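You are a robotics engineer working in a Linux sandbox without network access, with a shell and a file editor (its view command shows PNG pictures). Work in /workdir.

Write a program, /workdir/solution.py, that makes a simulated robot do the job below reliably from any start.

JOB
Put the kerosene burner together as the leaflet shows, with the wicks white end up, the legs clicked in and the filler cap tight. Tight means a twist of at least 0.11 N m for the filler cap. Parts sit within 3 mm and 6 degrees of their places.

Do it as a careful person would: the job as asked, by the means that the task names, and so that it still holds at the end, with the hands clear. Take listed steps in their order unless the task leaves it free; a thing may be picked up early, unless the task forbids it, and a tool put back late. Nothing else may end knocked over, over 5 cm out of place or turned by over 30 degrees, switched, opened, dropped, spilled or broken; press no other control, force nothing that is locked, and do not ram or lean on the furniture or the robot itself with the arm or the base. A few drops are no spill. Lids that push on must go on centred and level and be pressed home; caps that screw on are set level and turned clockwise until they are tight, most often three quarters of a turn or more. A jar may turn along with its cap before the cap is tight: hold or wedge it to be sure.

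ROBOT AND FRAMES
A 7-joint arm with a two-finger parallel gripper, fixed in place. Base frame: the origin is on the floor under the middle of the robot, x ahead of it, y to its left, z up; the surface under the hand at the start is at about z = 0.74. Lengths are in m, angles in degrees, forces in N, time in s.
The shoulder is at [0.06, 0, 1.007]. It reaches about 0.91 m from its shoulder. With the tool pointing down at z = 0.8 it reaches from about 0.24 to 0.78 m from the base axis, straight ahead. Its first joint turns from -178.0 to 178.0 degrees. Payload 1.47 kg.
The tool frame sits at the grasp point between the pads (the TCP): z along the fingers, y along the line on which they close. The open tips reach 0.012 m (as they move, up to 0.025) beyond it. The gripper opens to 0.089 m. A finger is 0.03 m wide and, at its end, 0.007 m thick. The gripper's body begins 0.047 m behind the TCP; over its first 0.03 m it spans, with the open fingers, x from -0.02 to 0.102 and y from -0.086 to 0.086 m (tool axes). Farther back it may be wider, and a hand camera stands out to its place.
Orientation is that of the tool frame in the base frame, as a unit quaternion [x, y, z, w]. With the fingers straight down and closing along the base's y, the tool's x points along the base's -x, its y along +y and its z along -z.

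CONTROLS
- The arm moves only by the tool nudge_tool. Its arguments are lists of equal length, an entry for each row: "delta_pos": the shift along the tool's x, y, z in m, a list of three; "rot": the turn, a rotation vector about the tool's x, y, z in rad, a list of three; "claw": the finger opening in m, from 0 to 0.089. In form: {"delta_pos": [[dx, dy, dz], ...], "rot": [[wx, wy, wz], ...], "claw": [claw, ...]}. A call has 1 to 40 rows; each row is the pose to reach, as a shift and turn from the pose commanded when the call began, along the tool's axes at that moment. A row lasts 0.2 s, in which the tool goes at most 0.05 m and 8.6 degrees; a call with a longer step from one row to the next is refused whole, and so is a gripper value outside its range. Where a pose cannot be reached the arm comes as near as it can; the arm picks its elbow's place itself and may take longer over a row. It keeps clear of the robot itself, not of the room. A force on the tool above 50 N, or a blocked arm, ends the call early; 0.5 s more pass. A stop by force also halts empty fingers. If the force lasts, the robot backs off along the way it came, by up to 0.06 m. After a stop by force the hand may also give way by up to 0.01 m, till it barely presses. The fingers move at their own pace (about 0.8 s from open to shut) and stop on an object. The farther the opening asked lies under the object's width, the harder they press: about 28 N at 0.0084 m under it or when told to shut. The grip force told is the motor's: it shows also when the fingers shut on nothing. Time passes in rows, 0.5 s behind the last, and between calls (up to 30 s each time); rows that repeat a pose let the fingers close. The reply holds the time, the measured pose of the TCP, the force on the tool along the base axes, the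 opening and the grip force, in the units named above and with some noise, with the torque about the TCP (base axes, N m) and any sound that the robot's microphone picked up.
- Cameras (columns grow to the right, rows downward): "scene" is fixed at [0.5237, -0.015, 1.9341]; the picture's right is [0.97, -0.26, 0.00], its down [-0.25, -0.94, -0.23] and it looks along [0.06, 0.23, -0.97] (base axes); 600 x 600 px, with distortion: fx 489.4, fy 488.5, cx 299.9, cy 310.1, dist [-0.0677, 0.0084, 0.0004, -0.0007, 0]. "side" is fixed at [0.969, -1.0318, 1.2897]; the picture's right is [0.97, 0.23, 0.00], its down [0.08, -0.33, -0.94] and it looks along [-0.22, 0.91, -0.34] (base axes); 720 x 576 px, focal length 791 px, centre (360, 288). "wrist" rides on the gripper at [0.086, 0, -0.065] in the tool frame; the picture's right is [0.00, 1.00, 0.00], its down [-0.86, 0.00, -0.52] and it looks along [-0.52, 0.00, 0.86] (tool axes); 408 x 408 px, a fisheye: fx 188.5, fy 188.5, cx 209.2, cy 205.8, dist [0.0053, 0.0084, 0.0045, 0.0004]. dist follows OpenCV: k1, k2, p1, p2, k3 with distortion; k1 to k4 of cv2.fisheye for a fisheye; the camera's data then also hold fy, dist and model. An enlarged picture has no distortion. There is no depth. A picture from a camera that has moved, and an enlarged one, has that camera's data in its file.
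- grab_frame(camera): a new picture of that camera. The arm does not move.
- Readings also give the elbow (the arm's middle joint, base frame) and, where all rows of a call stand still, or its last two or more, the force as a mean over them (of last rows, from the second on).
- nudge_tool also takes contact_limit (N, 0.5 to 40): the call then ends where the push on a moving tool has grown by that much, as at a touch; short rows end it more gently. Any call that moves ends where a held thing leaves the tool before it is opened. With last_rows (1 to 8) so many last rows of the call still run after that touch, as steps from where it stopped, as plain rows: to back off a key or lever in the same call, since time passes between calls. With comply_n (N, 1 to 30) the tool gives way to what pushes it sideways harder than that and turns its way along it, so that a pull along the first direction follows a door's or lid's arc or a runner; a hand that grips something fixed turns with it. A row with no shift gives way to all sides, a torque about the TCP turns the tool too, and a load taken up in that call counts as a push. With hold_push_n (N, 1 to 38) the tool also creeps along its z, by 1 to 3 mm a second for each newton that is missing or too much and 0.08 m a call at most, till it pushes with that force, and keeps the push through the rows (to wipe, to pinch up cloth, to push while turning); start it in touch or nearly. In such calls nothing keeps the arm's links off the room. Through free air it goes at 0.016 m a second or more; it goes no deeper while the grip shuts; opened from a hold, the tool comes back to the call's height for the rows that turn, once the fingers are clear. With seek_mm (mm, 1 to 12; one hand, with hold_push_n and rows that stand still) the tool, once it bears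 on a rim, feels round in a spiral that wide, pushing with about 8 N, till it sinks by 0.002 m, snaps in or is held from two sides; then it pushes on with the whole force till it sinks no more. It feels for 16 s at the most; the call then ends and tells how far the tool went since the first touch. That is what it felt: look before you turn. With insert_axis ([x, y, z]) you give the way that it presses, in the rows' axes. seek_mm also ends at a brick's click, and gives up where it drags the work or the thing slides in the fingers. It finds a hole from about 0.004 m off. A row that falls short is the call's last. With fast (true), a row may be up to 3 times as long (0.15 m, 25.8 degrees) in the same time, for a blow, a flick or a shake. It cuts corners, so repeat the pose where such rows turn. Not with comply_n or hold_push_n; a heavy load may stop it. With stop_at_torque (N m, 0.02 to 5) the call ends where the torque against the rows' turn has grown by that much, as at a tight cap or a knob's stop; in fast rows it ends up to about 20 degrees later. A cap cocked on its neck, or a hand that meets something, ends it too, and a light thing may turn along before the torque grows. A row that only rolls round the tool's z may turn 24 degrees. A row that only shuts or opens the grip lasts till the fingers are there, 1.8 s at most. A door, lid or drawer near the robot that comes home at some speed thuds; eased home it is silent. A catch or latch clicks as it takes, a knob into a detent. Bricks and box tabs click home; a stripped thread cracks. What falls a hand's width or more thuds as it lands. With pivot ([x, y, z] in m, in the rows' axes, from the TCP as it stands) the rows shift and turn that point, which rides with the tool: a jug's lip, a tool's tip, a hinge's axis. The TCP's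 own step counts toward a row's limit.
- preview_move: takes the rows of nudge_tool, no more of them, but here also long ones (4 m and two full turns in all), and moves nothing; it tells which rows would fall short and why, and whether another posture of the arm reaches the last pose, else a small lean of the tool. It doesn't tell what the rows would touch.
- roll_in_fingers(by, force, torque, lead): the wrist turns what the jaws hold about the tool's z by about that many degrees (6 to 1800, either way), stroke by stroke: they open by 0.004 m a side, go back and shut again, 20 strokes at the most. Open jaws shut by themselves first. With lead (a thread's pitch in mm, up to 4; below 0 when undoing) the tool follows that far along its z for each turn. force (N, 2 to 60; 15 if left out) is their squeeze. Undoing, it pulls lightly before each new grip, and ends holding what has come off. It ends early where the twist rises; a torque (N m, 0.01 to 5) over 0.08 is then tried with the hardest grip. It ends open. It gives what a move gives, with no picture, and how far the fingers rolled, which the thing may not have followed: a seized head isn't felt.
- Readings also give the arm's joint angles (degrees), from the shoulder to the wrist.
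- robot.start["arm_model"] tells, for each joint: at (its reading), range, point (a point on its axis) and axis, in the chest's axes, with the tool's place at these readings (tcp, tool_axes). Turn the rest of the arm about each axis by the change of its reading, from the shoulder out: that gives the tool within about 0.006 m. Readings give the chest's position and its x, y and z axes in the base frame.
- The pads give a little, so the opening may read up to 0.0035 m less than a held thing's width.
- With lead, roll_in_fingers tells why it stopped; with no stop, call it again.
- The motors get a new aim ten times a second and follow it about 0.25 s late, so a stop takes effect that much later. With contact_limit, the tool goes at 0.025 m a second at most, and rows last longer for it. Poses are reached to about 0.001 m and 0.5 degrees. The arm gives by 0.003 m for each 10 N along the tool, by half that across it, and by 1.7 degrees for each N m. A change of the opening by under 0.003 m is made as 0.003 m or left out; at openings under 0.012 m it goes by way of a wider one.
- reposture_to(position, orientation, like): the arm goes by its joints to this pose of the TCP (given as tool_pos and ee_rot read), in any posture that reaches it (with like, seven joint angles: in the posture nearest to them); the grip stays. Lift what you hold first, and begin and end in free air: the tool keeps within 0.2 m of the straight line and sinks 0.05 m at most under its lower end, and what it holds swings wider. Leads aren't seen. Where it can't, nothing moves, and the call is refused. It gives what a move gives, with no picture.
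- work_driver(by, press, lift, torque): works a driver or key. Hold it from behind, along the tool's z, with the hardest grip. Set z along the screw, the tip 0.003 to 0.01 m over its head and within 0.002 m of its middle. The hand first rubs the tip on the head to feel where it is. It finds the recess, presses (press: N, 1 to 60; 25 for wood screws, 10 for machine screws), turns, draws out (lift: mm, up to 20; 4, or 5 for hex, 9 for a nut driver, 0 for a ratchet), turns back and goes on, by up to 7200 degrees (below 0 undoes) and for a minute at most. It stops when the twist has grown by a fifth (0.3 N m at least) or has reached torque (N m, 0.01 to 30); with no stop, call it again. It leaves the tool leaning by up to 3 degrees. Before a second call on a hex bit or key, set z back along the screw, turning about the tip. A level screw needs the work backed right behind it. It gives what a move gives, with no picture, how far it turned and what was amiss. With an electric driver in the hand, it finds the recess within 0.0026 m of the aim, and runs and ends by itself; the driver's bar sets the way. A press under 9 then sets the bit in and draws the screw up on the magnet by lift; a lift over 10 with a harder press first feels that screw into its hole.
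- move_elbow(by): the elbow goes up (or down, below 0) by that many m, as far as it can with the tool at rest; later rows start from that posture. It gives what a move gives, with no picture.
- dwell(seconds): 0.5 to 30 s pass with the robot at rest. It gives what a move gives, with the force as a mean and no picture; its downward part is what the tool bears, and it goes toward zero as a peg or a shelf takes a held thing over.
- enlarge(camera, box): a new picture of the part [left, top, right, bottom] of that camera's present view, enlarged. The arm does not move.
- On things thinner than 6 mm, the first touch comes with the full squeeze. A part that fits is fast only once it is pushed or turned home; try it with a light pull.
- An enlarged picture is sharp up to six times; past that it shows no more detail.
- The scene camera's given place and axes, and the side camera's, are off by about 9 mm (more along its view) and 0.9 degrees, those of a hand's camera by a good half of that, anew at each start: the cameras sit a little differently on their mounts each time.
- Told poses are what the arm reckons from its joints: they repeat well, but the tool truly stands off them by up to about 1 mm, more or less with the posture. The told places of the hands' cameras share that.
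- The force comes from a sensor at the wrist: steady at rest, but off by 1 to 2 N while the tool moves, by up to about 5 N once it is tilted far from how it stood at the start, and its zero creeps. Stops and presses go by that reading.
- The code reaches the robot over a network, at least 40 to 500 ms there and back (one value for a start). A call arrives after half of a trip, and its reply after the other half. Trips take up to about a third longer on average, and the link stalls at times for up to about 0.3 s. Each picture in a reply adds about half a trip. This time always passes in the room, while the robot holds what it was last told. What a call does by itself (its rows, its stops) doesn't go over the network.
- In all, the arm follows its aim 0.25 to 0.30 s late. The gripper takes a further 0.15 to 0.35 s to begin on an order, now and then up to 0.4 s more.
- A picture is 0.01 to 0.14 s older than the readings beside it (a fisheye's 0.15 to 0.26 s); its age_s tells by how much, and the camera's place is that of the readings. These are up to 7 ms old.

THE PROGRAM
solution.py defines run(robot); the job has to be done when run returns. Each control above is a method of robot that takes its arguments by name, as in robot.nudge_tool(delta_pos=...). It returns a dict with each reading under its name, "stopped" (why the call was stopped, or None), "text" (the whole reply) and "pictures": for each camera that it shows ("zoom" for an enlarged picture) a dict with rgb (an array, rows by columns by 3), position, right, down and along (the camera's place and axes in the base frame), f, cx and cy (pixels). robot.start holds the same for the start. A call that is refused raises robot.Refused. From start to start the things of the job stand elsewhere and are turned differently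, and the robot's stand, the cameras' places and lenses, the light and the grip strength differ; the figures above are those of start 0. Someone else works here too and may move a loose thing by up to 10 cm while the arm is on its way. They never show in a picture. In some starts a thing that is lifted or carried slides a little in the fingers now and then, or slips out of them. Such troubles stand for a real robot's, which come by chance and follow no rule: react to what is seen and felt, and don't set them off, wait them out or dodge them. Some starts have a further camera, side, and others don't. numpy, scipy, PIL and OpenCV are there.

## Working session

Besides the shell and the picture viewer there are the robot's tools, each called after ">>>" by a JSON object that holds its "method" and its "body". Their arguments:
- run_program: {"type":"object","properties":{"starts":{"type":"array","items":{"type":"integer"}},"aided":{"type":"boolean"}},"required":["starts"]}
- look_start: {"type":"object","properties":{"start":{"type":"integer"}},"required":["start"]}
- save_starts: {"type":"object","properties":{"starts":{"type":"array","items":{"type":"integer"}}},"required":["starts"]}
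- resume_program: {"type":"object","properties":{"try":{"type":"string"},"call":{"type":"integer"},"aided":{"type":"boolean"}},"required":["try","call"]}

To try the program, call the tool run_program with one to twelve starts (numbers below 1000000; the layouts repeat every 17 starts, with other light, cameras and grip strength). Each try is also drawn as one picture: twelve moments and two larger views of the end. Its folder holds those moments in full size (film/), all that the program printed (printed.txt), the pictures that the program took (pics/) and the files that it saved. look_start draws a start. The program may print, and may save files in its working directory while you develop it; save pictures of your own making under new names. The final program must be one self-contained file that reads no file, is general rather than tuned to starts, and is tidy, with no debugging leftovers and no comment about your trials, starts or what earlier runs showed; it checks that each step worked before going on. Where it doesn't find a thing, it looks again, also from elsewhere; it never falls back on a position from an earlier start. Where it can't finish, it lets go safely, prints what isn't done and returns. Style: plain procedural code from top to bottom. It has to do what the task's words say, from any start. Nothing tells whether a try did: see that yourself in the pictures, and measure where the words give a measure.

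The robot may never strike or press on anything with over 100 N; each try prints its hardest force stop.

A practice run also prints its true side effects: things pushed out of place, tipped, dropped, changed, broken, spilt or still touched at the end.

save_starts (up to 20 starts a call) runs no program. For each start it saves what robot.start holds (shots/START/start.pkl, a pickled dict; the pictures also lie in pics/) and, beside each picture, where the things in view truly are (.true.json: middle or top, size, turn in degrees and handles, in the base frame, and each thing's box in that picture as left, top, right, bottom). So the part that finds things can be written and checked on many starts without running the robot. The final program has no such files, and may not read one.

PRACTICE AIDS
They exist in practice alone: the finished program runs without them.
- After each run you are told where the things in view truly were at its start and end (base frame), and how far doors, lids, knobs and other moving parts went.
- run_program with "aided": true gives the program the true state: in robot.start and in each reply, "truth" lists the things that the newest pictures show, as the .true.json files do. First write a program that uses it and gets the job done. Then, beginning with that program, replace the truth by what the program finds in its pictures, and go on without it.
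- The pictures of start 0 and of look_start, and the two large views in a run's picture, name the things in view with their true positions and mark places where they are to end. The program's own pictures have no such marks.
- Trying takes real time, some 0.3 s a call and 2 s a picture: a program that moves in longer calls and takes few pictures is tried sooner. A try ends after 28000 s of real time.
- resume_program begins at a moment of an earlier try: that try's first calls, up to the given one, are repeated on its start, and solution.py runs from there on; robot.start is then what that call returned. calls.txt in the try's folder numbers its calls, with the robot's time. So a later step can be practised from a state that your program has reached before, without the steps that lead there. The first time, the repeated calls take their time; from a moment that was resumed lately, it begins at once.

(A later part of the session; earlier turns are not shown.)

```bash
cd /workdir; cmp solution.py runs/047_start154/solution.py && echo "solution.py is the tested final"; python3 - <<'E'
import cv2,numpy as np,glob
ims=[]
for s in range(154,166):
    fs=sorted(f for f in glob.glob(f'runs/047_start{s}/pics/*.png'))
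    best=None
    # the view, among the middle ones, taken just before the inner tube goes on
    print(s,len(fs),end='; ')
    ims.append(fs)
fs=ims[1]
m=[cv2.resize(cv2.imread(f),(200,200)) for f in fs[40:64]]
cv2.imwrite('v/a.png',np.vstack([np.hstack(m[i:i+8]) for i in (0,8,16)]))
E
```

```text
solution.py is the tested final
154 95; 155 89; 156 89; 157 94; 158 91; 159 93; 160 90; 161 88; 162 87; 163 89; 164 109; 165 93; 
```

View /workdir/v/a.png

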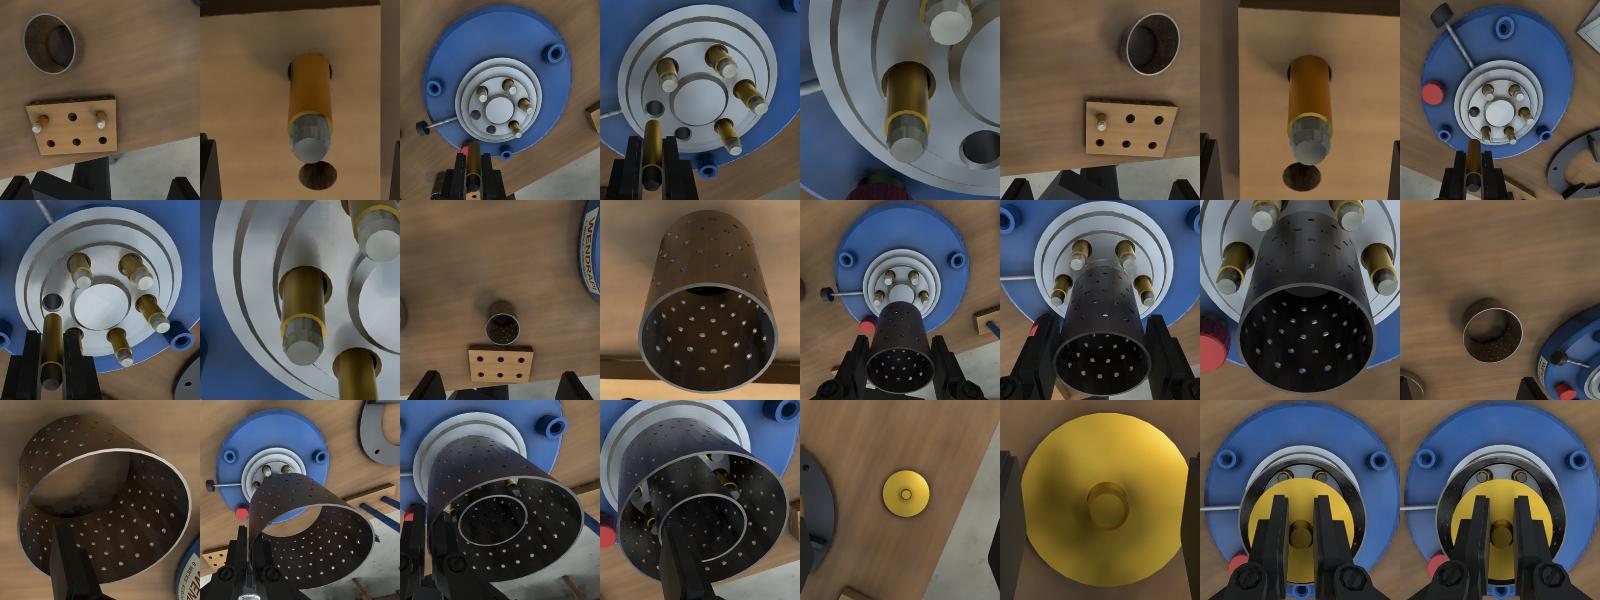

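>>> {"method": "run_program", "body": {"starts": [166,167,168,169,170,171,172,173,174,175,176,177]}}

```text
start 166: the program ran to its end; ended at 850 s after 421 calls; force stops 0; side effects: none; picture: runs/050_start166/film.png
truly, at the start (base frame, m): kerosene tank middle [0.629, 0.262, 0.788], turned -60.0 degrees; wick tube middle [0.32, 0.351, 0.771], turned -44.0 degrees; wick tube middle [0.35, 0.322, 0.771], turned -44.0 degrees; wick tube middle [0.38, 0.292, 0.771], turned -44.0 degrees; wick tube middle [0.349, 0.381, 0.771], turned -44.0 degrees; wick tube middle [0.379, 0.352, 0.771], turned -44.0 degrees; wick tube middle [0.409, 0.323, 0.771], turned -44.0 degrees; inner flame tube middle [0.347, 0.547, 0.775], turned 100.0 degrees; outer flame tube middle [0.479, 0.461, 0.778], turned -130.0 degrees; burner jacket middle [0.433, 0.676, 0.788], turned -1.0 degrees; flame spreader middle [0.849, -0.192, 0.752], turned 8.0 degrees; pot ring middle [0.894, 0.048, 0.756], turned -147.0 degrees; burner leg middle [0.66, 0.015, 0.813], turned -40.0 degrees; burner leg middle [0.698, -0.017, 0.813], turned -40.0 degrees; burner leg middle [0.736, -0.049, 0.813], turned -40.0 degrees; filler cap middle [0.472, 0.143, 0.748], turned 103.0 degrees
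truly, at the end (base frame, m): kerosene tank middle [0.63, 0.263, 0.788], turned -60.0 degrees; wick tube middle [0.65, 0.295, 0.833], turned -141.0 degrees; wick tube middle [0.651, 0.236, 0.833], turned -112.0 degrees; wick tube middle [0.667, 0.265, 0.833], turned -43.0 degrees; wick tube middle [0.616, 0.235, 0.833], turned -127.0 degrees; wick tube middle [0.616, 0.295, 0.833], turned -123.0 degrees; wick tube middle [0.598, 0.265, 0.833], turned -23.0 degrees; inner flame tube middle [0.634, 0.264, 0.865], turned 67.0 degrees; outer flame tube middle [0.633, 0.265, 0.862], turned -143.0 degrees; burner jacket middle [0.634, 0.265, 0.866], turned -52.0 degrees; flame spreader middle [0.633, 0.265, 0.905], turned 43.0 degrees; pot ring middle [0.633, 0.265, 0.941], turned -180.0 degrees; burner leg middle [0.717, 0.314, 0.869], turned -19.0 degrees; burner leg middle [0.634, 0.168, 0.869], turned -36.0 degrees; burner leg middle [0.549, 0.313, 0.869], turned -11.0 degrees; filler cap middle [0.569, 0.195, 0.814], turned 133.0 degrees
The burner is put together.

start 167: the program ran to its end; ended at 803 s after 406 calls; force stops 0; side effects: none; picture: runs/050_start167/film.png
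truly, at the start (base frame, m): kerosene tank middle [0.667, 0.152, 0.788], turned -42.0 degrees; wick tube middle [0.354, 0.298, 0.771], turned -43.0 degrees; wick tube middle [0.385, 0.269, 0.771], turned -43.0 degrees; wick tube middle [0.415, 0.24, 0.771], turned -43.0 degrees; wick tube middle [0.383, 0.328, 0.771], turned -43.0 degrees; wick tube middle [0.414, 0.299, 0.771], turned -43.0 degrees; wick tube middle [0.444, 0.27, 0.771], turned -43.0 degrees; inner flame tube middle [0.24, 0.337, 0.775], turned 74.0 degrees; outer flame tube middle [0.722, 0.4, 0.778], turned 178.0 degrees; burner jacket middle [0.494, 0.556, 0.788], turned -6.0 degrees; flame spreader middle [0.875, -0.263, 0.752], turned -98.0 degrees; pot ring middle [0.926, -0.028, 0.756], turned -40.0 degrees; burner leg middle [0.692, -0.092, 0.813], turned -37.0 degrees; burner leg middle [0.732, -0.122, 0.813], turned -37.0 degrees; burner leg middle [0.772, -0.152, 0.813], turned -37.0 degrees; filler cap middle [0.529, 0.026, 0.748], turned -140.0 degrees
truly, at the end (base frame, m): kerosene tank middle [0.668, 0.153, 0.788], turned -42.0 degrees; wick tube middle [0.697, 0.132, 0.833], turned -128.0 degrees; wick tube middle [0.704, 0.167, 0.833], turned -25.0 degrees; wick tube middle [0.678, 0.19, 0.833], turned -107.0 degrees; wick tube middle [0.645, 0.179, 0.833], turned -71.0 degrees; wick tube middle [0.637, 0.145, 0.833], turned -26.0 degrees; wick tube middle [0.663, 0.122, 0.833], turned -92.0 degrees; inner flame tube middle [0.671, 0.155, 0.865], turned 30.0 degrees; outer flame tube middle [0.671, 0.156, 0.862], turned 138.0 degrees; burner jacket middle [0.671, 0.156, 0.866], turned -63.0 degrees; flame spreader middle [0.671, 0.156, 0.905], turned -41.0 degrees;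 pot ring middle [0.671, 0.156, 0.941], turned -42.0 degrees; burner leg middle [0.736, 0.228, 0.869], turned -8.0 degrees; burner leg middle [0.7, 0.064, 0.869], turned -6.0 degrees; burner leg middle [0.576, 0.176, 0.869], turned -7.0 degrees; filler cap middle [0.63, 0.07, 0.814], turned -81.0 degrees
The burner is put together.

start 168: the program ran to its end; ended at 816 s after 405 calls; force stops 0; side effects: none; picture: runs/050_start168/film.png
truly, at the start (base frame, m): kerosene tank middle [0.667, 0.144, 0.788], turned 132.0 degrees; wick tube middle [0.291, 0.209, 0.771], turned -39.0 degrees; wick tube middle [0.324, 0.183, 0.771], turned -39.0 degrees; wick tube middle [0.356, 0.157, 0.771], turned -39.0 degrees; wick tube middle [0.317, 0.242, 0.771], turned -39.0 degrees; wick tube middle [0.35, 0.216, 0.771], turned -39.0 degrees; wick tube middle [0.383, 0.19, 0.771], turned -39.0 degrees; inner flame tube middle [0.389, 0.377, 0.775], turned -156.0 degrees; outer flame tube middle [0.459, 0.263, 0.778], turned -79.0 degrees; burner jacket middle [0.577, 0.489, 0.788], turned 0.0 degrees; flame spreader middle [0.82, -0.322, 0.752], turned -118.0 degrees; pot ring middle [0.872, -0.052, 0.756], turned -34.0 degrees; burner leg middle [0.643, -0.12, 0.813], turned -49.0 degrees; burner leg middle [0.676, -0.158, 0.813], turned -49.0 degrees; burner leg middle [0.709, -0.195, 0.813], turned -49.0 degrees; filler cap middle [0.508, 0.066, 0.748], turned -177.0 degrees
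truly, at the end (base frame, m): kerosene tank middle [0.668, 0.145, 0.788], turned 132.0 degrees; wick tube middle [0.642, 0.169, 0.833], turned -103.0 degrees; wick tube middle [0.631, 0.134, 0.833], turned 1.0 degrees; wick tube middle [0.654, 0.11, 0.833], turned -106.0 degrees; wick tube middle [0.687, 0.116, 0.833], turned -43.0 degrees; wick tube middle [0.699, 0.148, 0.833], turned -2.0 degrees; wick tube middle [0.675, 0.175, 0.833], turned -88.0 degrees; inner flame tube middle [0.664, 0.143, 0.865], turned 164.0 degrees; outer flame tube middle [0.665, 0.142, 0.862], turned -99.0 degrees; burner jacket middle [0.665, 0.143, 0.866], turned 9.0 degrees; flame spreader middle [0.665, 0.144, 0.905], turned -85.0 degrees; pot ring middle [0.664, 0.143, 0.941], turned -108.0 degrees; burner leg middle [0.757, 0.111, 0.869], turned -23.0 degrees; burner leg middle [0.645, 0.237, 0.869], turned -26.0 degrees; burner leg middle [0.592, 0.078, 0.869], turned -33.0 degrees; filler cap middle [0.714, 0.223, 0.814], turned -137.0 degrees
The burner is put together.

start 169: the program ran to its end; ended at 889 s after 399 calls; force stops 0; side effects: none; picture: runs/050_start169/film.png
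truly, at the start (base frame, m): kerosene tank middle [0.622, 0.096, 0.788], turned -46.0 degrees; wick tube middle [0.352, 0.221, 0.771], turned -54.0 degrees; wick tube middle [0.377, 0.187, 0.771], turned -54.0 degrees; wick tube middle [0.402, 0.153, 0.771], turned -54.0 degrees; wick tube middle [0.386, 0.246, 0.771], turned -54.0 degrees; wick tube middle [0.411, 0.212, 0.771], turned -54.0 degrees; wick tube middle [0.436, 0.178, 0.771], turned -54.0 degrees; inner flame tube middle [0.223, 0.332, 0.775], turned 144.0 degrees; outer flame tube middle [0.468, 0.317, 0.778], turned -113.0 degrees; burner jacket middle [0.515, 0.553, 0.788], turned 65.0 degrees; flame spreader middle [0.856, -0.268, 0.752], turned 64.0 degrees; pot ring middle [0.907, -0.062, 0.756], turned 44.0 degrees; burner leg middle [0.649, -0.125, 0.813], turned -39.0 degrees; burner leg middle [0.688, -0.157, 0.813], turned -39.0 degrees; burner leg middle [0.726, -0.189, 0.813], turned -39.0 degrees; filler cap middle [0.558, -0.101, 0.748], turned 153.0 degrees
truly, at the end (base frame, m): kerosene tank middle [0.623, 0.096, 0.788], turned -47.0 degrees; wick tube middle [0.649, 0.074, 0.833], turned -140.0 degrees; wick tube middle [0.659, 0.108, 0.833], turned 5.0 degrees; wick tube middle [0.635, 0.133, 0.833], turned -106.0 degrees; wick tube middle [0.602, 0.124, 0.833], turned -78.0 degrees; wick tube middle [0.592, 0.091, 0.833], turned -33.0 degrees; wick tube middle [0.615, 0.066, 0.833], turned -93.0 degrees; inner flame tube middle [0.626, 0.098, 0.865], turned 94.0 degrees; outer flame tube middle [0.626, 0.099, 0.862], turned -144.0 degrees; burner jacket middle [0.626, 0.098, 0.866], turned -7.0 degrees; flame spreader middle [0.626, 0.099, 0.905], turned 93.0 degrees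; pot ring middle [0.626, 0.099, 0.941], turned 73.0 degrees; burner leg middle [0.697, 0.165, 0.869], turned -15.0 degrees; burner leg middle [0.648, 0.005, 0.869], turned -13.0 degrees; burner leg middle [0.533, 0.127, 0.869], turned -9.0 degrees; filler cap middle [0.579, 0.017, 0.814], turned -177.0 degrees
The burner is put together.

start 170: the program ran to its end; ended at 797 s after 396 calls; force stops 0; side effects: none; picture: runs/050_start170/film.png
truly, at the start (base frame, m): kerosene tank middle [0.631, 0.272, 0.788], turned -36.0 degrees; wick tube middle [0.396, 0.474, 0.771], turned -69.0 degrees; wick tube middle [0.412, 0.435, 0.771], turned -69.0 degrees; wick tube middle [0.427, 0.396, 0.771], turned -69.0 degrees; wick tube middle [0.435, 0.49, 0.771], turned -69.0 degrees; wick tube middle [0.451, 0.451, 0.771], turned -69.0 degrees; wick tube middle [0.466, 0.411, 0.771], turned -69.0 degrees; inner flame tube middle [0.266, 0.532, 0.775], turned -16.0 degrees; outer flame tube middle [0.57, 0.527, 0.778], turned -126.0 degrees; burner jacket middle [0.337, 0.655, 0.788], turned 169.0 degrees; flame spreader middle [0.848, -0.157, 0.752], turned 173.0 degrees; pot ring middle [0.884, 0.083, 0.756], turned -57.0 degrees; burner leg middle [0.666, 0.018, 0.813], turned -39.0 degrees; burner leg middle [0.705, -0.013, 0.813], turned -39.0 degrees; burner leg middle [0.744, -0.045, 0.813], turned -39.0 degrees; filler cap middle [0.555, 0.091, 0.748], turned -95.0 degrees
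truly, at the end (base frame, m): kerosene tank middle [0.631, 0.272, 0.788], turned -36.0 degrees; wick tube middle [0.605, 0.296, 0.833], turned -90.0 degrees; wick tube middle [0.664, 0.289, 0.833], turned -61.0 degrees; wick tube middle [0.661, 0.255, 0.833], turned -172.0 degrees; wick tube middle [0.629, 0.242, 0.833], turned -127.0 degrees; wick tube middle [0.602, 0.261, 0.833], turned -67.0 degrees; wick tube middle [0.637, 0.31, 0.833], turned -157.0 degrees; inner flame tube middle [0.634, 0.275, 0.865], turned -61.0 degrees; outer flame tube middle [0.634, 0.276, 0.862], turned 149.0 degrees; burner jacket middle [0.634, 0.276, 0.866], turned 108.0 degrees; flame spreader middle [0.634, 0.276, 0.905], turned -151.0 degrees; pot ring middle [0.634, 0.276, 0.941], turned -36.0 degrees; burner leg middle [0.691, 0.354, 0.869], turned -12.0 degrees; burner leg middle [0.672, 0.187, 0.869], turned -24.0 degrees; burner leg middle [0.537, 0.286, 0.869], turned -5.0 degrees; filler cap middle [0.602, 0.186, 0.814], turned -47.0 degrees
The burner is put together.

start 171: the program ran to its end; ended at 806 s after 395 calls; force stops 0; side effects: none; picture: runs/050_start171/film.png
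truly, at the start (base frame, m): kerosene tank middle [0.465, 0.328, 0.788], turned 38.0 degrees; wick tube middle [0.162, 0.48, 0.771], turned -67.0 degrees; wick tube middle [0.179, 0.441, 0.771], turned -67.0 degrees; wick tube middle [0.195, 0.403, 0.771], turned -67.0 degrees; wick tube middle [0.2, 0.496, 0.771], turned -67.0 degrees; wick tube middle [0.217, 0.458, 0.771], turned -67.0 degrees; wick tube middle [0.234, 0.419, 0.771], turned -67.0 degrees; inner flame tube middle [0.263, 0.562, 0.775], turned 141.0 degrees; outer flame tube middle [0.386, 0.574, 0.778], turned -41.0 degrees; burner jacket middle [0.19, 0.71, 0.788], turned 0.0 degrees; flame spreader middle [0.707, -0.104, 0.752], turned -19.0 degrees; pot ring middle [0.781, 0.107, 0.756], turned -132.0 degrees; burner leg middle [0.548, 0.071, 0.813], turned -40.0 degrees; burner leg middle [0.587, 0.039, 0.813], turned -40.0 degrees; burner leg middle [0.625, 0.007, 0.813], turned -40.0 degrees; filler cap middle [0.719, 0.311, 0.748], turned 80.0 degrees
truly, at the end (base frame, m): kerosene tank middle [0.521, 0.295, 0.788], turned 37.0 degrees; wick tube middle [0.522, 0.263, 0.833], turned -134.0 degrees; wick tube middle [0.487, 0.312, 0.833], turned -104.0 degrees; wick tube middle [0.546, 0.318, 0.833], turned -97.0 degrees; wick tube middle [0.55, 0.285, 0.833], turned -74.0 degrees; wick tube middle [0.49, 0.277, 0.833], turned -59.0 degrees; wick tube middle [0.514, 0.331, 0.833], turned -149.0 degrees; inner flame tube middle [0.518, 0.298, 0.865], turned 99.0 degrees; outer flame tube middle [0.518, 0.297, 0.862], turned -66.0 degrees; burner jacket middle [0.518, 0.298, 0.866], turned -7.0 degrees; flame spreader middle [0.519, 0.298, 0.905], turned 16.0 degrees; pot ring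 middle [0.518, 0.298, 0.941], turned -83.0 degrees; burner leg middle [0.614, 0.309, 0.869], turned -18.0 degrees; burner leg middle [0.46, 0.376, 0.869], turned -8.0 degrees; burner leg middle [0.48, 0.209, 0.869], turned -6.0 degrees; filler cap middle [0.595, 0.242, 0.814], turned 53.0 degrees
The burner is put together.

start 172: the program ran to its end; ended at 838 s after 405 calls; force stops 0; side effects: none; picture: runs/050_start172/film.png
truly, at the start (base frame, m): kerosene tank middle [0.66, 0.146, 0.788], turned -133.0 degrees; wick tube middle [0.298, 0.213, 0.771], turned -56.0 degrees; wick tube middle [0.321, 0.178, 0.771], turned -56.0 degrees; wick tube middle [0.345, 0.143, 0.771], turned -56.0 degrees; wick tube middle [0.333, 0.236, 0.771], turned -56.0 degrees; wick tube middle [0.356, 0.202, 0.771], turned -56.0 degrees; wick tube middle [0.379, 0.167, 0.771], turned -56.0 degrees; inner flame tube middle [0.428, 0.251, 0.775], turned 30.0 degrees; outer flame tube middle [0.574, 0.389, 0.778], turned 119.0 degrees; burner jacket middle [0.305, 0.45, 0.788], turned -179.0 degrees; flame spreader middle [0.824, -0.287, 0.752], turned -83.0 degrees; pot ring middle [0.876, -0.085, 0.756], turned -42.0 degrees; burner leg middle [0.633, -0.084, 0.813], turned -49.0 degrees; burner leg middle [0.665, -0.122, 0.813], turned -49.0 degrees; burner leg middle [0.698, -0.159, 0.813], turned -49.0 degrees; filler cap middle [0.535, 0.002, 0.748], turned 165.0 degrees
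truly, at the end (base frame, m): kerosene tank middle [0.66, 0.145, 0.788], turned -133.0 degrees; wick tube middle [0.697, 0.134, 0.833], turned -69.0 degrees; wick tube middle [0.64, 0.117, 0.833], turned -6.0 degrees; wick tube middle [0.674, 0.109, 0.833], turned -83.0 degrees; wick tube middle [0.63, 0.149, 0.833], turned -16.0 degrees; wick tube middle [0.687, 0.167, 0.833], turned -114.0 degrees; wick tube middle [0.653, 0.175, 0.833], turned -83.0 degrees; inner flame tube middle [0.664, 0.142, 0.865], turned 8.0 degrees; outer flame tube middle [0.664, 0.143, 0.862], turned 95.0 degrees; burner jacket middle [0.663, 0.142, 0.866], turned 135.0 degrees; flame spreader middle [0.663, 0.142, 0.905], turned -50.0 degrees; pot ring middle [0.663, 0.142, 0.941], turned -133.0 degrees; burner leg middle [0.735, 0.077, 0.869], turned -35.0 degrees; burner leg middle [0.685, 0.237, 0.869], turned -21.0 degrees; burner leg middle [0.571, 0.113, 0.869], turned -51.0 degrees; filler cap middle [0.578, 0.184, 0.814], turned 150.0 degrees
The burner is put together.

start 173: the program ran to its end; ended at 832 s after 406 calls; force stops 0; side effects: none; picture: runs/050_start173/film.png
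truly, at the start (base frame, m): kerosene tank middle [0.625, 0.26, 0.788], turned -53.0 degrees; wick tube middle [0.324, 0.35, 0.771], turned -40.0 degrees; wick tube middle [0.356, 0.323, 0.771], turned -40.0 degrees; wick tube middle [0.388, 0.296, 0.771], turned -40.0 degrees; wick tube middle [0.35, 0.382, 0.771], turned -40.0 degrees; wick tube middle [0.383, 0.355, 0.771], turned -40.0 degrees; wick tube middle [0.415, 0.328, 0.771], turned -40.0 degrees; inner flame tube middle [0.323, 0.549, 0.775], turned -19.0 degrees; outer flame tube middle [0.469, 0.436, 0.778], turned 52.0 degrees; burner jacket middle [0.512, 0.602, 0.788], turned 134.0 degrees; flame spreader middle [0.865, -0.17, 0.752], turned -33.0 degrees; pot ring middle [0.877, 0.088, 0.756], turned -40.0 degrees; burner leg middle [0.659, 0.023, 0.813], turned -33.0 degrees; burner leg middle [0.701, -0.004, 0.813], turned -33.0 degrees; burner leg middle [0.743, -0.031, 0.813], turned -33.0 degrees; filler cap middle [0.489, 0.124, 0.748], turned 172.0 degrees
truly, at the end (base frame, m): kerosene tank middle [0.626, 0.26, 0.788], turned -54.0 degrees; wick tube middle [0.663, 0.266, 0.833], turned -37.0 degrees; wick tube middle [0.649, 0.234, 0.833], turned -109.0 degrees; wick tube middle [0.643, 0.293, 0.833], turned -117.0 degrees; wick tube middle [0.608, 0.29, 0.833], turned -72.0 degrees; wick tube middle [0.595, 0.258, 0.833], turned 1.0 degrees; wick tube middle [0.615, 0.23, 0.833], turned -108.0 degrees; inner flame tube middle [0.629, 0.262, 0.865], turned -59.0 degrees; outer flame tube middle [0.63, 0.263, 0.862], turned 29.0 degrees; burner jacket middle [0.63, 0.262, 0.866], turned 27.0 degrees; flame spreader middle [0.63, 0.262, 0.905], turned -5.0 degrees; pot ring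 middle [0.629, 0.262, 0.941], turned -54.0 degrees; burner leg middle [0.707, 0.32, 0.869], turned -15.0 degrees; burner leg middle [0.64, 0.166, 0.869], turned -25.0 degrees; burner leg middle [0.54, 0.301, 0.869], turned 4.0 degrees; filler cap middle [0.573, 0.186, 0.814], turned -160.0 degrees
The burner is put together.

start 174: the program ran to its end; ended at 784 s after 393 calls; force stops 0; side effects: none; picture: runs/050_start174/film.png
truly, at the start (base frame, m): kerosene tank middle [0.387, 0.375, 0.788], turned -37.0 degrees; wick tube middle [0.112, 0.513, 0.771], turned -38.0 degrees; wick tube middle [0.145, 0.487, 0.771], turned -38.0 degrees; wick tube middle [0.177, 0.461, 0.771], turned -38.0 degrees; wick tube middle [0.138, 0.546, 0.771], turned -38.0 degrees; wick tube middle [0.171, 0.52, 0.771], turned -38.0 degrees; wick tube middle [0.204, 0.494, 0.771], turned -38.0 degrees; inner flame tube middle [0.017, 0.59, 0.775], turned -151.0 degrees; outer flame tube middle [0.426, 0.683, 0.778], turned 93.0 degrees; burner jacket middle [0.131, 0.687, 0.788], turned -133.0 degrees; flame spreader middle [0.556, 0.023, 0.752], turned 145.0 degrees; pot ring middle [0.661, 0.204, 0.756], turned -45.0 degrees; burner leg middle [0.419, 0.144, 0.813], turned -38.0 degrees; burner leg middle [0.458, 0.114, 0.813], turned -38.0 degrees; burner leg middle [0.498, 0.083, 0.813], turned -38.0 degrees; filler cap middle [0.743, 0.062, 0.748], turned 85.0 degrees
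truly, at the end (base frame, m): kerosene tank middle [0.387, 0.375, 0.788], turned -37.0 degrees; wick tube middle [0.363, 0.399, 0.833], turned -83.0 degrees; wick tube middle [0.421, 0.391, 0.833], turned -62.0 degrees; wick tube middle [0.417, 0.357, 0.833], turned -83.0 degrees; wick tube middle [0.385, 0.343, 0.833], turned -128.0 degrees; wick tube middle [0.358, 0.364, 0.833], turned -68.0 degrees; wick tube middle [0.394, 0.412, 0.833], turned -158.0 degrees; inner flame tube middle [0.39, 0.378, 0.865], turned 164.0 degrees; outer flame tube middle [0.39, 0.379, 0.862], turned 60.0 degrees; burner jacket middle [0.39, 0.378, 0.866], turned -177.0 degrees; flame spreader middle [0.39, 0.379, 0.905], turned -161.0 degrees; pot ring middle [0.39, 0.378, 0.941], turned -37.0 degrees; burner leg middle [0.448, 0.455, 0.869], turned 1.0 degrees; burner leg middle [0.427, 0.289, 0.869], turned -21.0 degrees; burner leg middle [0.293, 0.39, 0.869], turned -2.0 degrees; filler cap middle [0.357, 0.289, 0.814], turned 133.0 degrees
The burner is put together.

start 175: the program ran to its end; ended at 805 s after 399 calls; force stops 0; side effects: none; picture: runs/050_start175/film.png
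truly, at the start (base frame, m): kerosene tank middle [0.578, 0.25, 0.788], turned -48.0 degrees; wick tube middle [0.261, 0.317, 0.771], turned -40.0 degrees; wick tube middle [0.293, 0.29, 0.771], turned -40.0 degrees; wick tube middle [0.326, 0.263, 0.771], turned -40.0 degrees; wick tube middle [0.288, 0.349, 0.771], turned -40.0 degrees; wick tube middle [0.32, 0.322, 0.771], turned -40.0 degrees; wick tube middle [0.352, 0.295, 0.771], turned -40.0 degrees; inner flame tube middle [0.286, 0.457, 0.775], turned 137.0 degrees; outer flame tube middle [0.521, 0.49, 0.778], turned -112.0 degrees; burner jacket middle [0.422, 0.657, 0.788], turned -38.0 degrees; flame spreader middle [0.772, -0.171, 0.752], turned -89.0 degrees; pot ring middle [0.824, 0.102, 0.756], turned -48.0 degrees; burner leg middle [0.604, 0.029, 0.813], turned -42.0 degrees; burner leg middle [0.641, -0.004, 0.813], turned -42.0 degrees; burner leg middle [0.678, -0.038, 0.813], turned -42.0 degrees; filler cap middle [0.725, -0.083, 0.748], turned 76.0 degrees
truly, at the end (base frame, m): kerosene tank middle [0.579, 0.249, 0.788], turned -48.0 degrees; wick tube middle [0.593, 0.285, 0.833], turned -134.0 degrees; wick tube middle [0.605, 0.227, 0.833], turned -102.0 degrees; wick tube middle [0.616, 0.259, 0.833], turned -26.0 degrees; wick tube middle [0.548, 0.244, 0.833], turned -43.0 degrees; wick tube middle [0.559, 0.277, 0.833], turned -109.0 degrees; wick tube middle [0.572, 0.219, 0.833], turned -100.0 degrees; inner flame tube middle [0.582, 0.252, 0.865], turned 104.0 degrees; outer flame tube middle [0.583, 0.252, 0.862], turned -138.0 degrees; burner jacket middle [0.581, 0.252, 0.866], turned 3.0 degrees; flame spreader middle [0.582, 0.252, 0.905], turned -46.0 degrees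; pot ring middle [0.582, 0.251, 0.941], turned -48.0 degrees; burner leg middle [0.653, 0.317, 0.869], turned -18.0 degrees; burner leg middle [0.602, 0.157, 0.869], turned -30.0 degrees; burner leg middle [0.489, 0.281, 0.869], turned -2.0 degrees; filler cap middle [0.533, 0.17, 0.814], turned 169.0 degrees
The burner is put together.

start 176: the program ran to its end; ended at 863 s after 394 calls; force stops 0; side effects: none; picture: runs/050_start176/film.png
truly, at the start (base frame, m): kerosene tank middle [0.642, -0.172, 0.788], turned 83.0 degrees; wick tube middle [0.449, 0.092, 0.771], turned -90.0 degrees; wick tube middle [0.448, 0.05, 0.771], turned -90.0 degrees; wick tube middle [0.448, 0.008, 0.771], turned -90.0 degrees; wick tube middle [0.491, 0.092, 0.771], turned -90.0 degrees; wick tube middle [0.49, 0.05, 0.771], turned -90.0 degrees; wick tube middle [0.49, 0.008, 0.771], turned -90.0 degrees; inner flame tube middle [0.495, 0.259, 0.775], turned -135.0 degrees; outer flame tube middle [0.747, 0.056, 0.778], turned 180.0 degrees; burner jacket middle [0.631, 0.22, 0.788], turned 72.0 degrees; flame spreader middle [0.479, -0.654, 0.752], turned -16.0 degrees; pot ring middle [0.679, -0.489, 0.756], turned -93.0 degrees; burner leg middle [0.497, -0.352, 0.813], turned -92.0 degrees; burner leg middle [0.495, -0.402, 0.813], turned -92.0 degrees; burner leg middle [0.493, -0.452, 0.813], turned -92.0 degrees; filler cap middle [0.448, -0.54, 0.748], turned 89.0 degrees
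truly, at the end (base frame, m): kerosene tank middle [0.642, -0.173, 0.788], turned 82.0 degrees; wick tube middle [0.606, -0.186, 0.833], turned 172.0 degrees; wick tube middle [0.61, -0.151, 0.833], turned -83.0 degrees; wick tube middle [0.642, -0.138, 0.833], turned -106.0 degrees; wick tube middle [0.67, -0.159, 0.833], turned -173.0 degrees; wick tube middle [0.665, -0.194, 0.833], turned -83.0 degrees; wick tube middle [0.633, -0.207, 0.833], turned -113.0 degrees; inner flame tube middle [0.638, -0.172, 0.865], turned -179.0 degrees; outer flame tube middle [0.637, -0.172, 0.862], turned 158.0 degrees; burner jacket middle [0.637, -0.172, 0.866], turned 40.0 degrees; flame spreader middle [0.638, -0.172, 0.905], turned 24.0 degrees; pot ring middle [0.637, -0.172, 0.941], turned -158.0 degrees; burner leg middle [0.674, -0.262, 0.869], turned -72.0 degrees; burner leg middle [0.697, -0.095, 0.869], turned -48.0 degrees; burner leg middle [0.542, -0.159, 0.869], turned -85.0 degrees; filler cap middle [0.732, -0.157, 0.814], turned 137.0 degrees
The burner is put together.

start 177: the program ran to its end; ended at 820 s after 413 calls; force stops 0; side effects: none; picture: runs/050_start177/film.png
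truly, at the start (base frame, m): kerosene tank middle [0.415, 0.405, 0.788], turned 130.0 degrees; wick tube middle [0.201, 0.58, 0.771], turned -65.0 degrees; wick tube middle [0.219, 0.542, 0.771], turned -65.0 degrees; wick tube middle [0.236, 0.504, 0.771], turned -65.0 degrees; wick tube middle [0.239, 0.598, 0.771], turned -65.0 degrees; wick tube middle [0.257, 0.56, 0.771], turned -65.0 degrees; wick tube middle [0.274, 0.522, 0.771], turned -65.0 degrees; inner flame tube middle [0.033, 0.518, 0.775], turned -25.0 degrees; outer flame tube middle [0.345, 0.64, 0.778], turned -33.0 degrees; burner jacket middle [0.087, 0.666, 0.788], turned 8.0 degrees; flame spreader middle [0.645, 0.037, 0.752], turned 64.0 degrees; pot ring middle [0.713, 0.237, 0.756], turned -41.0 degrees; burner leg middle [0.485, 0.192, 0.813], turned -47.0 degrees; burner leg middle [0.519, 0.156, 0.813], turned -47.0 degrees; burner leg middle [0.553, 0.119, 0.813], turned -47.0 degrees; filler cap middle [0.563, -0.009, 0.748], turned 32.0 degrees
truly, at the end (base frame, m): kerosene tank middle [0.416, 0.406, 0.788], turned 130.0 degrees; wick tube middle [0.446, 0.409, 0.833], turned -78.0 degrees; wick tube middle [0.402, 0.37, 0.833], turned -18.0 degrees; wick tube middle [0.39, 0.43, 0.833], turned -79.0 degrees; wick tube middle [0.425, 0.435, 0.833], turned -158.0 degrees; wick tube middle [0.434, 0.376, 0.833], turned -114.0 degrees; wick tube middle [0.378, 0.397, 0.833], turned -84.0 degrees; inner flame tube middle [0.412, 0.404, 0.865], turned -84.0 degrees; outer flame tube middle [0.413, 0.403, 0.862], turned -34.0 degrees; burner jacket middle [0.412, 0.403, 0.866], turned -22.0 degrees; flame spreader middle [0.413, 0.404, 0.905], turned 105.0 degrees; pot ring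 middle [0.413, 0.403, 0.941], turned 10.0 degrees; burner leg middle [0.396, 0.498, 0.869], turned 8.0 degrees; burner leg middle [0.504, 0.37, 0.869], turned -22.0 degrees; burner leg middle [0.339, 0.341, 0.869], turned 8.0 degrees; filler cap middle [0.465, 0.483, 0.814], turned 82.0 degrees
The burner is put together.
```

```bash
cd /workdir && cmp solution.py old/final_047.py && echo same && wc -l solution.py && ls runs | tail -15 && ls runs/050_start171
```

```text
same
1912 solution.py
047_start165
048_start154
049_start154
050_start166
050_start167
050_start168
050_start169
050_start170
050_start171
050_start172
050_start173
050_start174
050_start175
050_start176
050_start177
calls.txt
film
film.png
pics
printed.txt
solution.py
```

```bash
cd /workdir && grep -n "open(\|pickle\|truth\|imwrite\|np.save\|np.load" solution.py | head -20; echo ---; sed -n 1,60p solution.py
```

```text
---
"""Puts the kerosene burner together in the leaflet's order.

The scene camera gives the rough places. The hand camera, calibrated on the tank,
measures each part on the table, in the fingers and on its seat by fitting the
part's outline to the picture. Lengths are in m, angles in rad, poses are 4 x 4.
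"""
from functools import lru_cache
from types import SimpleNamespace as Bag

import cv2
import numpy as np
from scipy.optimize import least_squares
from scipy.spatial.transform import Rotation

DEG = np.pi / 180
UP = np.array([0.0, 0.0, 1.0])
SHOULDER = np.array([0.06, 0.0, 1.007])
TABLE_HEIGHT = 0.74

S = Bag()  # the robot and all that is known of the room; filled by run()


class Mishap(Exception):
    """A step did not go as meant and has to be begun again."""


# ---------------------------------------------------------------- geometry

def turn(vector):
    return Rotation.from_rotvec(vector).as_matrix()


def turn_vector(axes):
    return Rotation.from_matrix(axes).as_rotvec()


def pose(position=(0, 0, 0), axes=np.eye(3)):
    matrix = np.eye(4)
    matrix[:3, :3], matrix[:3, 3] = axes, position
    return matrix


def upright(x, y, z, yaw=0.0):
    return pose((x, y, z), turn(yaw * UP))


def raised(frame, by):
    return pose(frame[:3, 3] + by * UP, frame[:3, :3])


def carry_points(frame, points):
    return np.asarray(points) @ frame[:3, :3].T + frame[:3, 3]


def inverse(frame):
    return np.linalg.inv(frame)


def wrap(angle):
    return (angle + np.pi) % (2 * np.pi) - np.pi
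```

View /workdir/runs/050_start171/film.png

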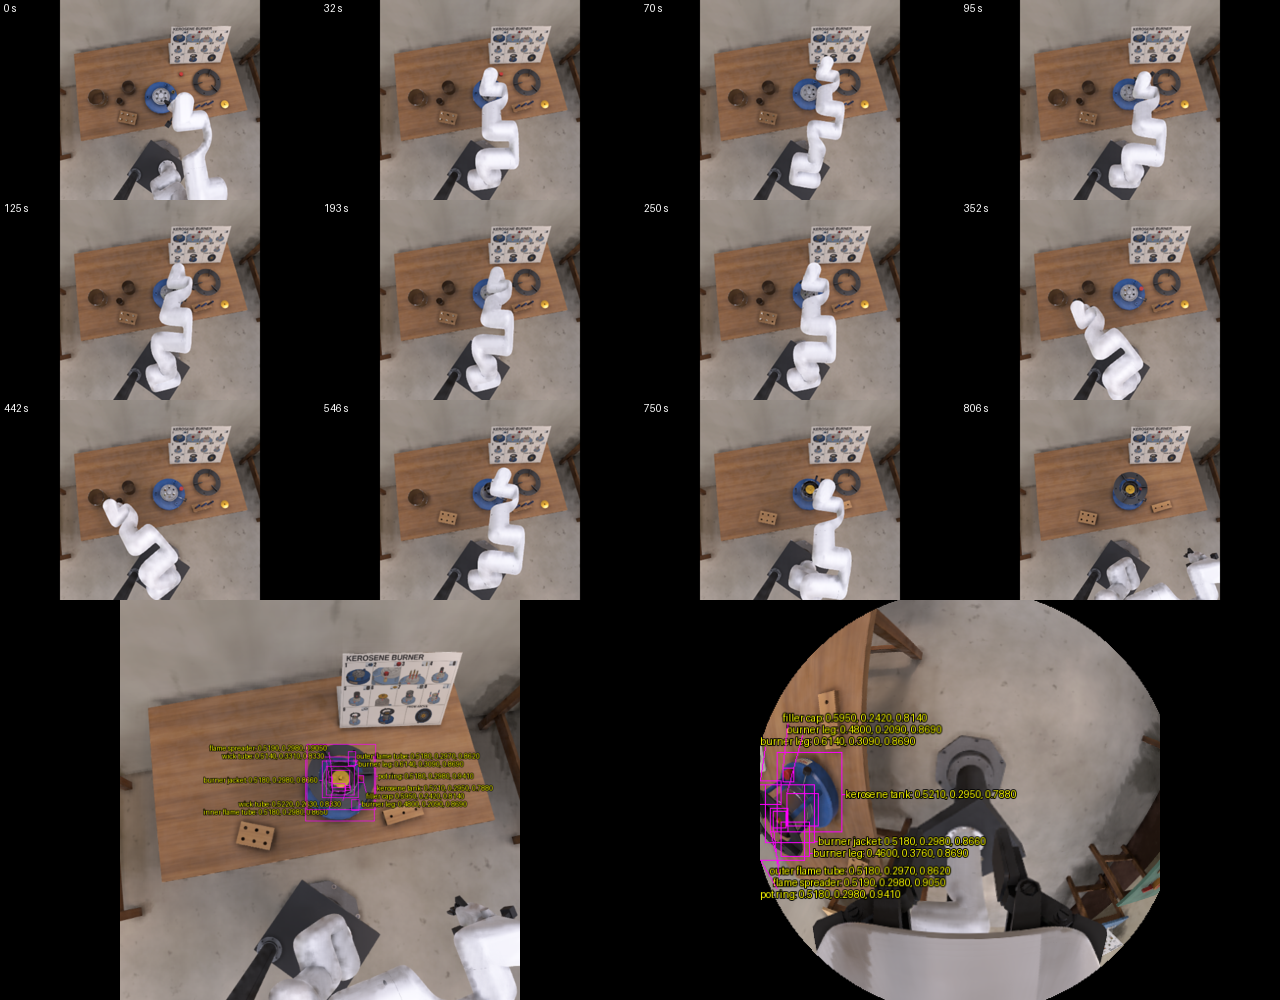

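```bash
cd /workdir && cat runs/050_start171/printed.txt; cmp runs/050_start171/solution.py solution.py && echo same; ls runs/050_start171/pics | grep scene; ls runs/050_start171/film; for d in runs/047_* runs/050_*; do echo "== $d"; cat $d/printed.txt | cut -c1-200; done
```

```text
The burner is put together.
same
000_scene.json
000_scene.png
00_0s.png
01_32s.png
02_70s.png
03_95s.png
04_125s.png
05_193s.png
06_250s.png
07_352s.png
08_442s.png
09_546s.png
10_750s.png
11_806s.png
== runs/047_start154
Mishap: the pot ring slipped out of the fingers.
The burner is put together.
== runs/047_start155
The burner is put together.
== runs/047_start156
The burner is put together.
== runs/047_start157
Mishap: the pot ring slipped out of the fingers.
The burner is put together.
== runs/047_start158
The burner is put together.
== runs/047_start159
Mishap: the flame spreader slipped out of the fingers.
The burner is put together.
== runs/047_start160
The burner is put together.
== runs/047_start161
The burner is put together.
== runs/047_start162
The burner is put together.
== runs/047_start163
The burner is put together.
== runs/047_start164
Mishap: the flame spreader slipped out of the fingers.
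Mishap: the pot ring slipped out of the fingers.
Mishap: the pot ring slipped out of the fingers.
The burner is put together.
== runs/047_start165
Mishap: the burner leg slipped out of the fingers.
The burner is put together.
== runs/050_start166
The burner is put together.
== runs/050_start167
The burner is put together.
== runs/050_start168
The burner is put together.
== runs/050_start169
The burner is put together.
== runs/050_start170
The burner is put together.
== runs/050_start171
The burner is put together.
== runs/050_start172
The burner is put together.
== runs/050_start173
The burner is put together.
== runs/050_start174
The burner is put together.
== runs/050_start175
The burner is put together.
== runs/050_start176
The burner is put together.
== runs/050_start177
The burner is put together.
```

```bash
cd /workdir && head -30 runs/050_start171/calls.txt | cut -c1-220; ls runs/050_start171/pics | head -20; python3 -c "
from PIL import Image
import glob
fs=['runs/050_start171/film/00_0s.png','runs/050_start171/film/01_32s.png','runs/050_start171/film/02_70s.png']
ims=[Image.open(f).convert('RGB').crop((150,130,550,430)) for f in fs]
ws=sorted(glob.glob('runs/050_start171/pics/*wrist.png'))[:6]
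print(ws)
W=Image.new('RGB',(1224,300+816))
for i,m in enumerate(ims): W.paste(m,(i*408,0))
for i,f in enumerate(ws): W.paste(Image.open(f).convert('RGB'),((i%3)*408,300+(i//3)*408))
W.save('/tmp/t171.png')
"
```

```text
1 3.5 s reposture_to
2 3.6 s enlarge
3 3.8 s enlarge
4 3.9 s enlarge
5 4.1 s enlarge
6 9.5 s reposture_to
7 11.1 s nudge_tool
8 11.2 s enlarge
9 15.9 s nudge_tool
10 15.9 s enlarge
11 17.4 s enlarge
12 20.0 s nudge_tool
13 26.3 s nudge_tool
14 26.4 s enlarge
15 31.6 s nudge_tool
16 31.7 s enlarge
17 34.3 s nudge_tool
18 39.8 s nudge_tool
19 39.9 s enlarge
20 46.0 s nudge_tool
21 46.1 s enlarge
22 51.3 s nudge_tool
23 51.4 s enlarge
24 53.8 s nudge_tool
25 59.8 s nudge_tool
26 59.9 s enlarge
27 65.3 s nudge_tool
28 66.4 s reposture_to
29 66.5 s enlarge
30 70.3 s nudge_tool
000_scene.json
000_scene.png
000_side.json
000_side.png
000_wrist.json
000_wrist.png
002_zoom.json
002_zoom.png
003_zoom.json
003_zoom.png
004_zoom.json
004_zoom.png
005_zoom.json
005_zoom.png
009_zoom.json
009_zoom.png
012_zoom.json
012_zoom.png
013_zoom.json
013_zoom.png
['runs/050_start171/pics/000_wrist.png']
```

View /tmp/t171.png

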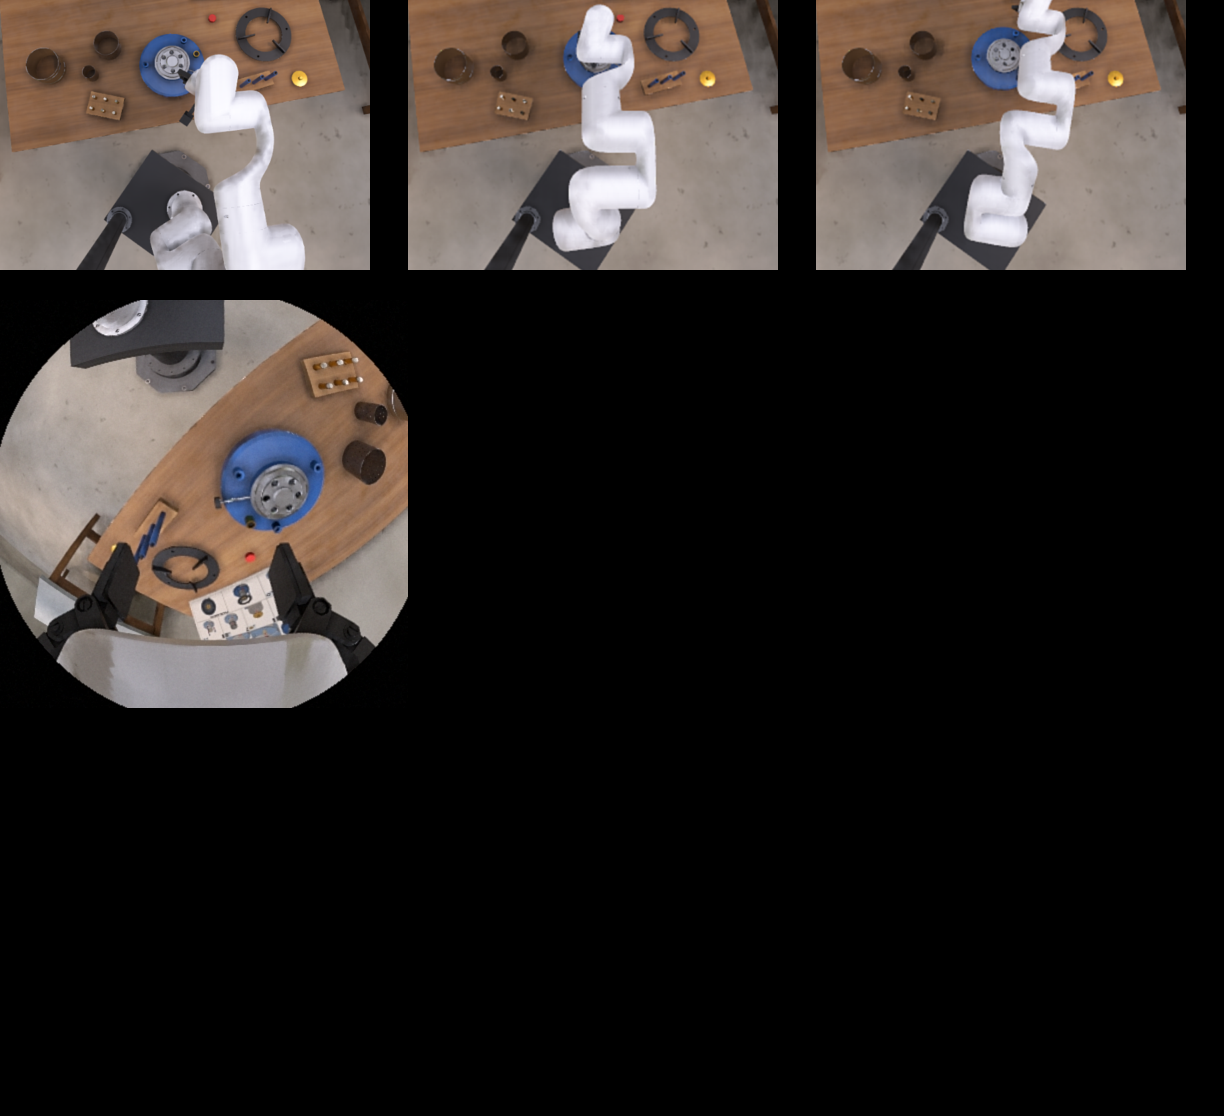

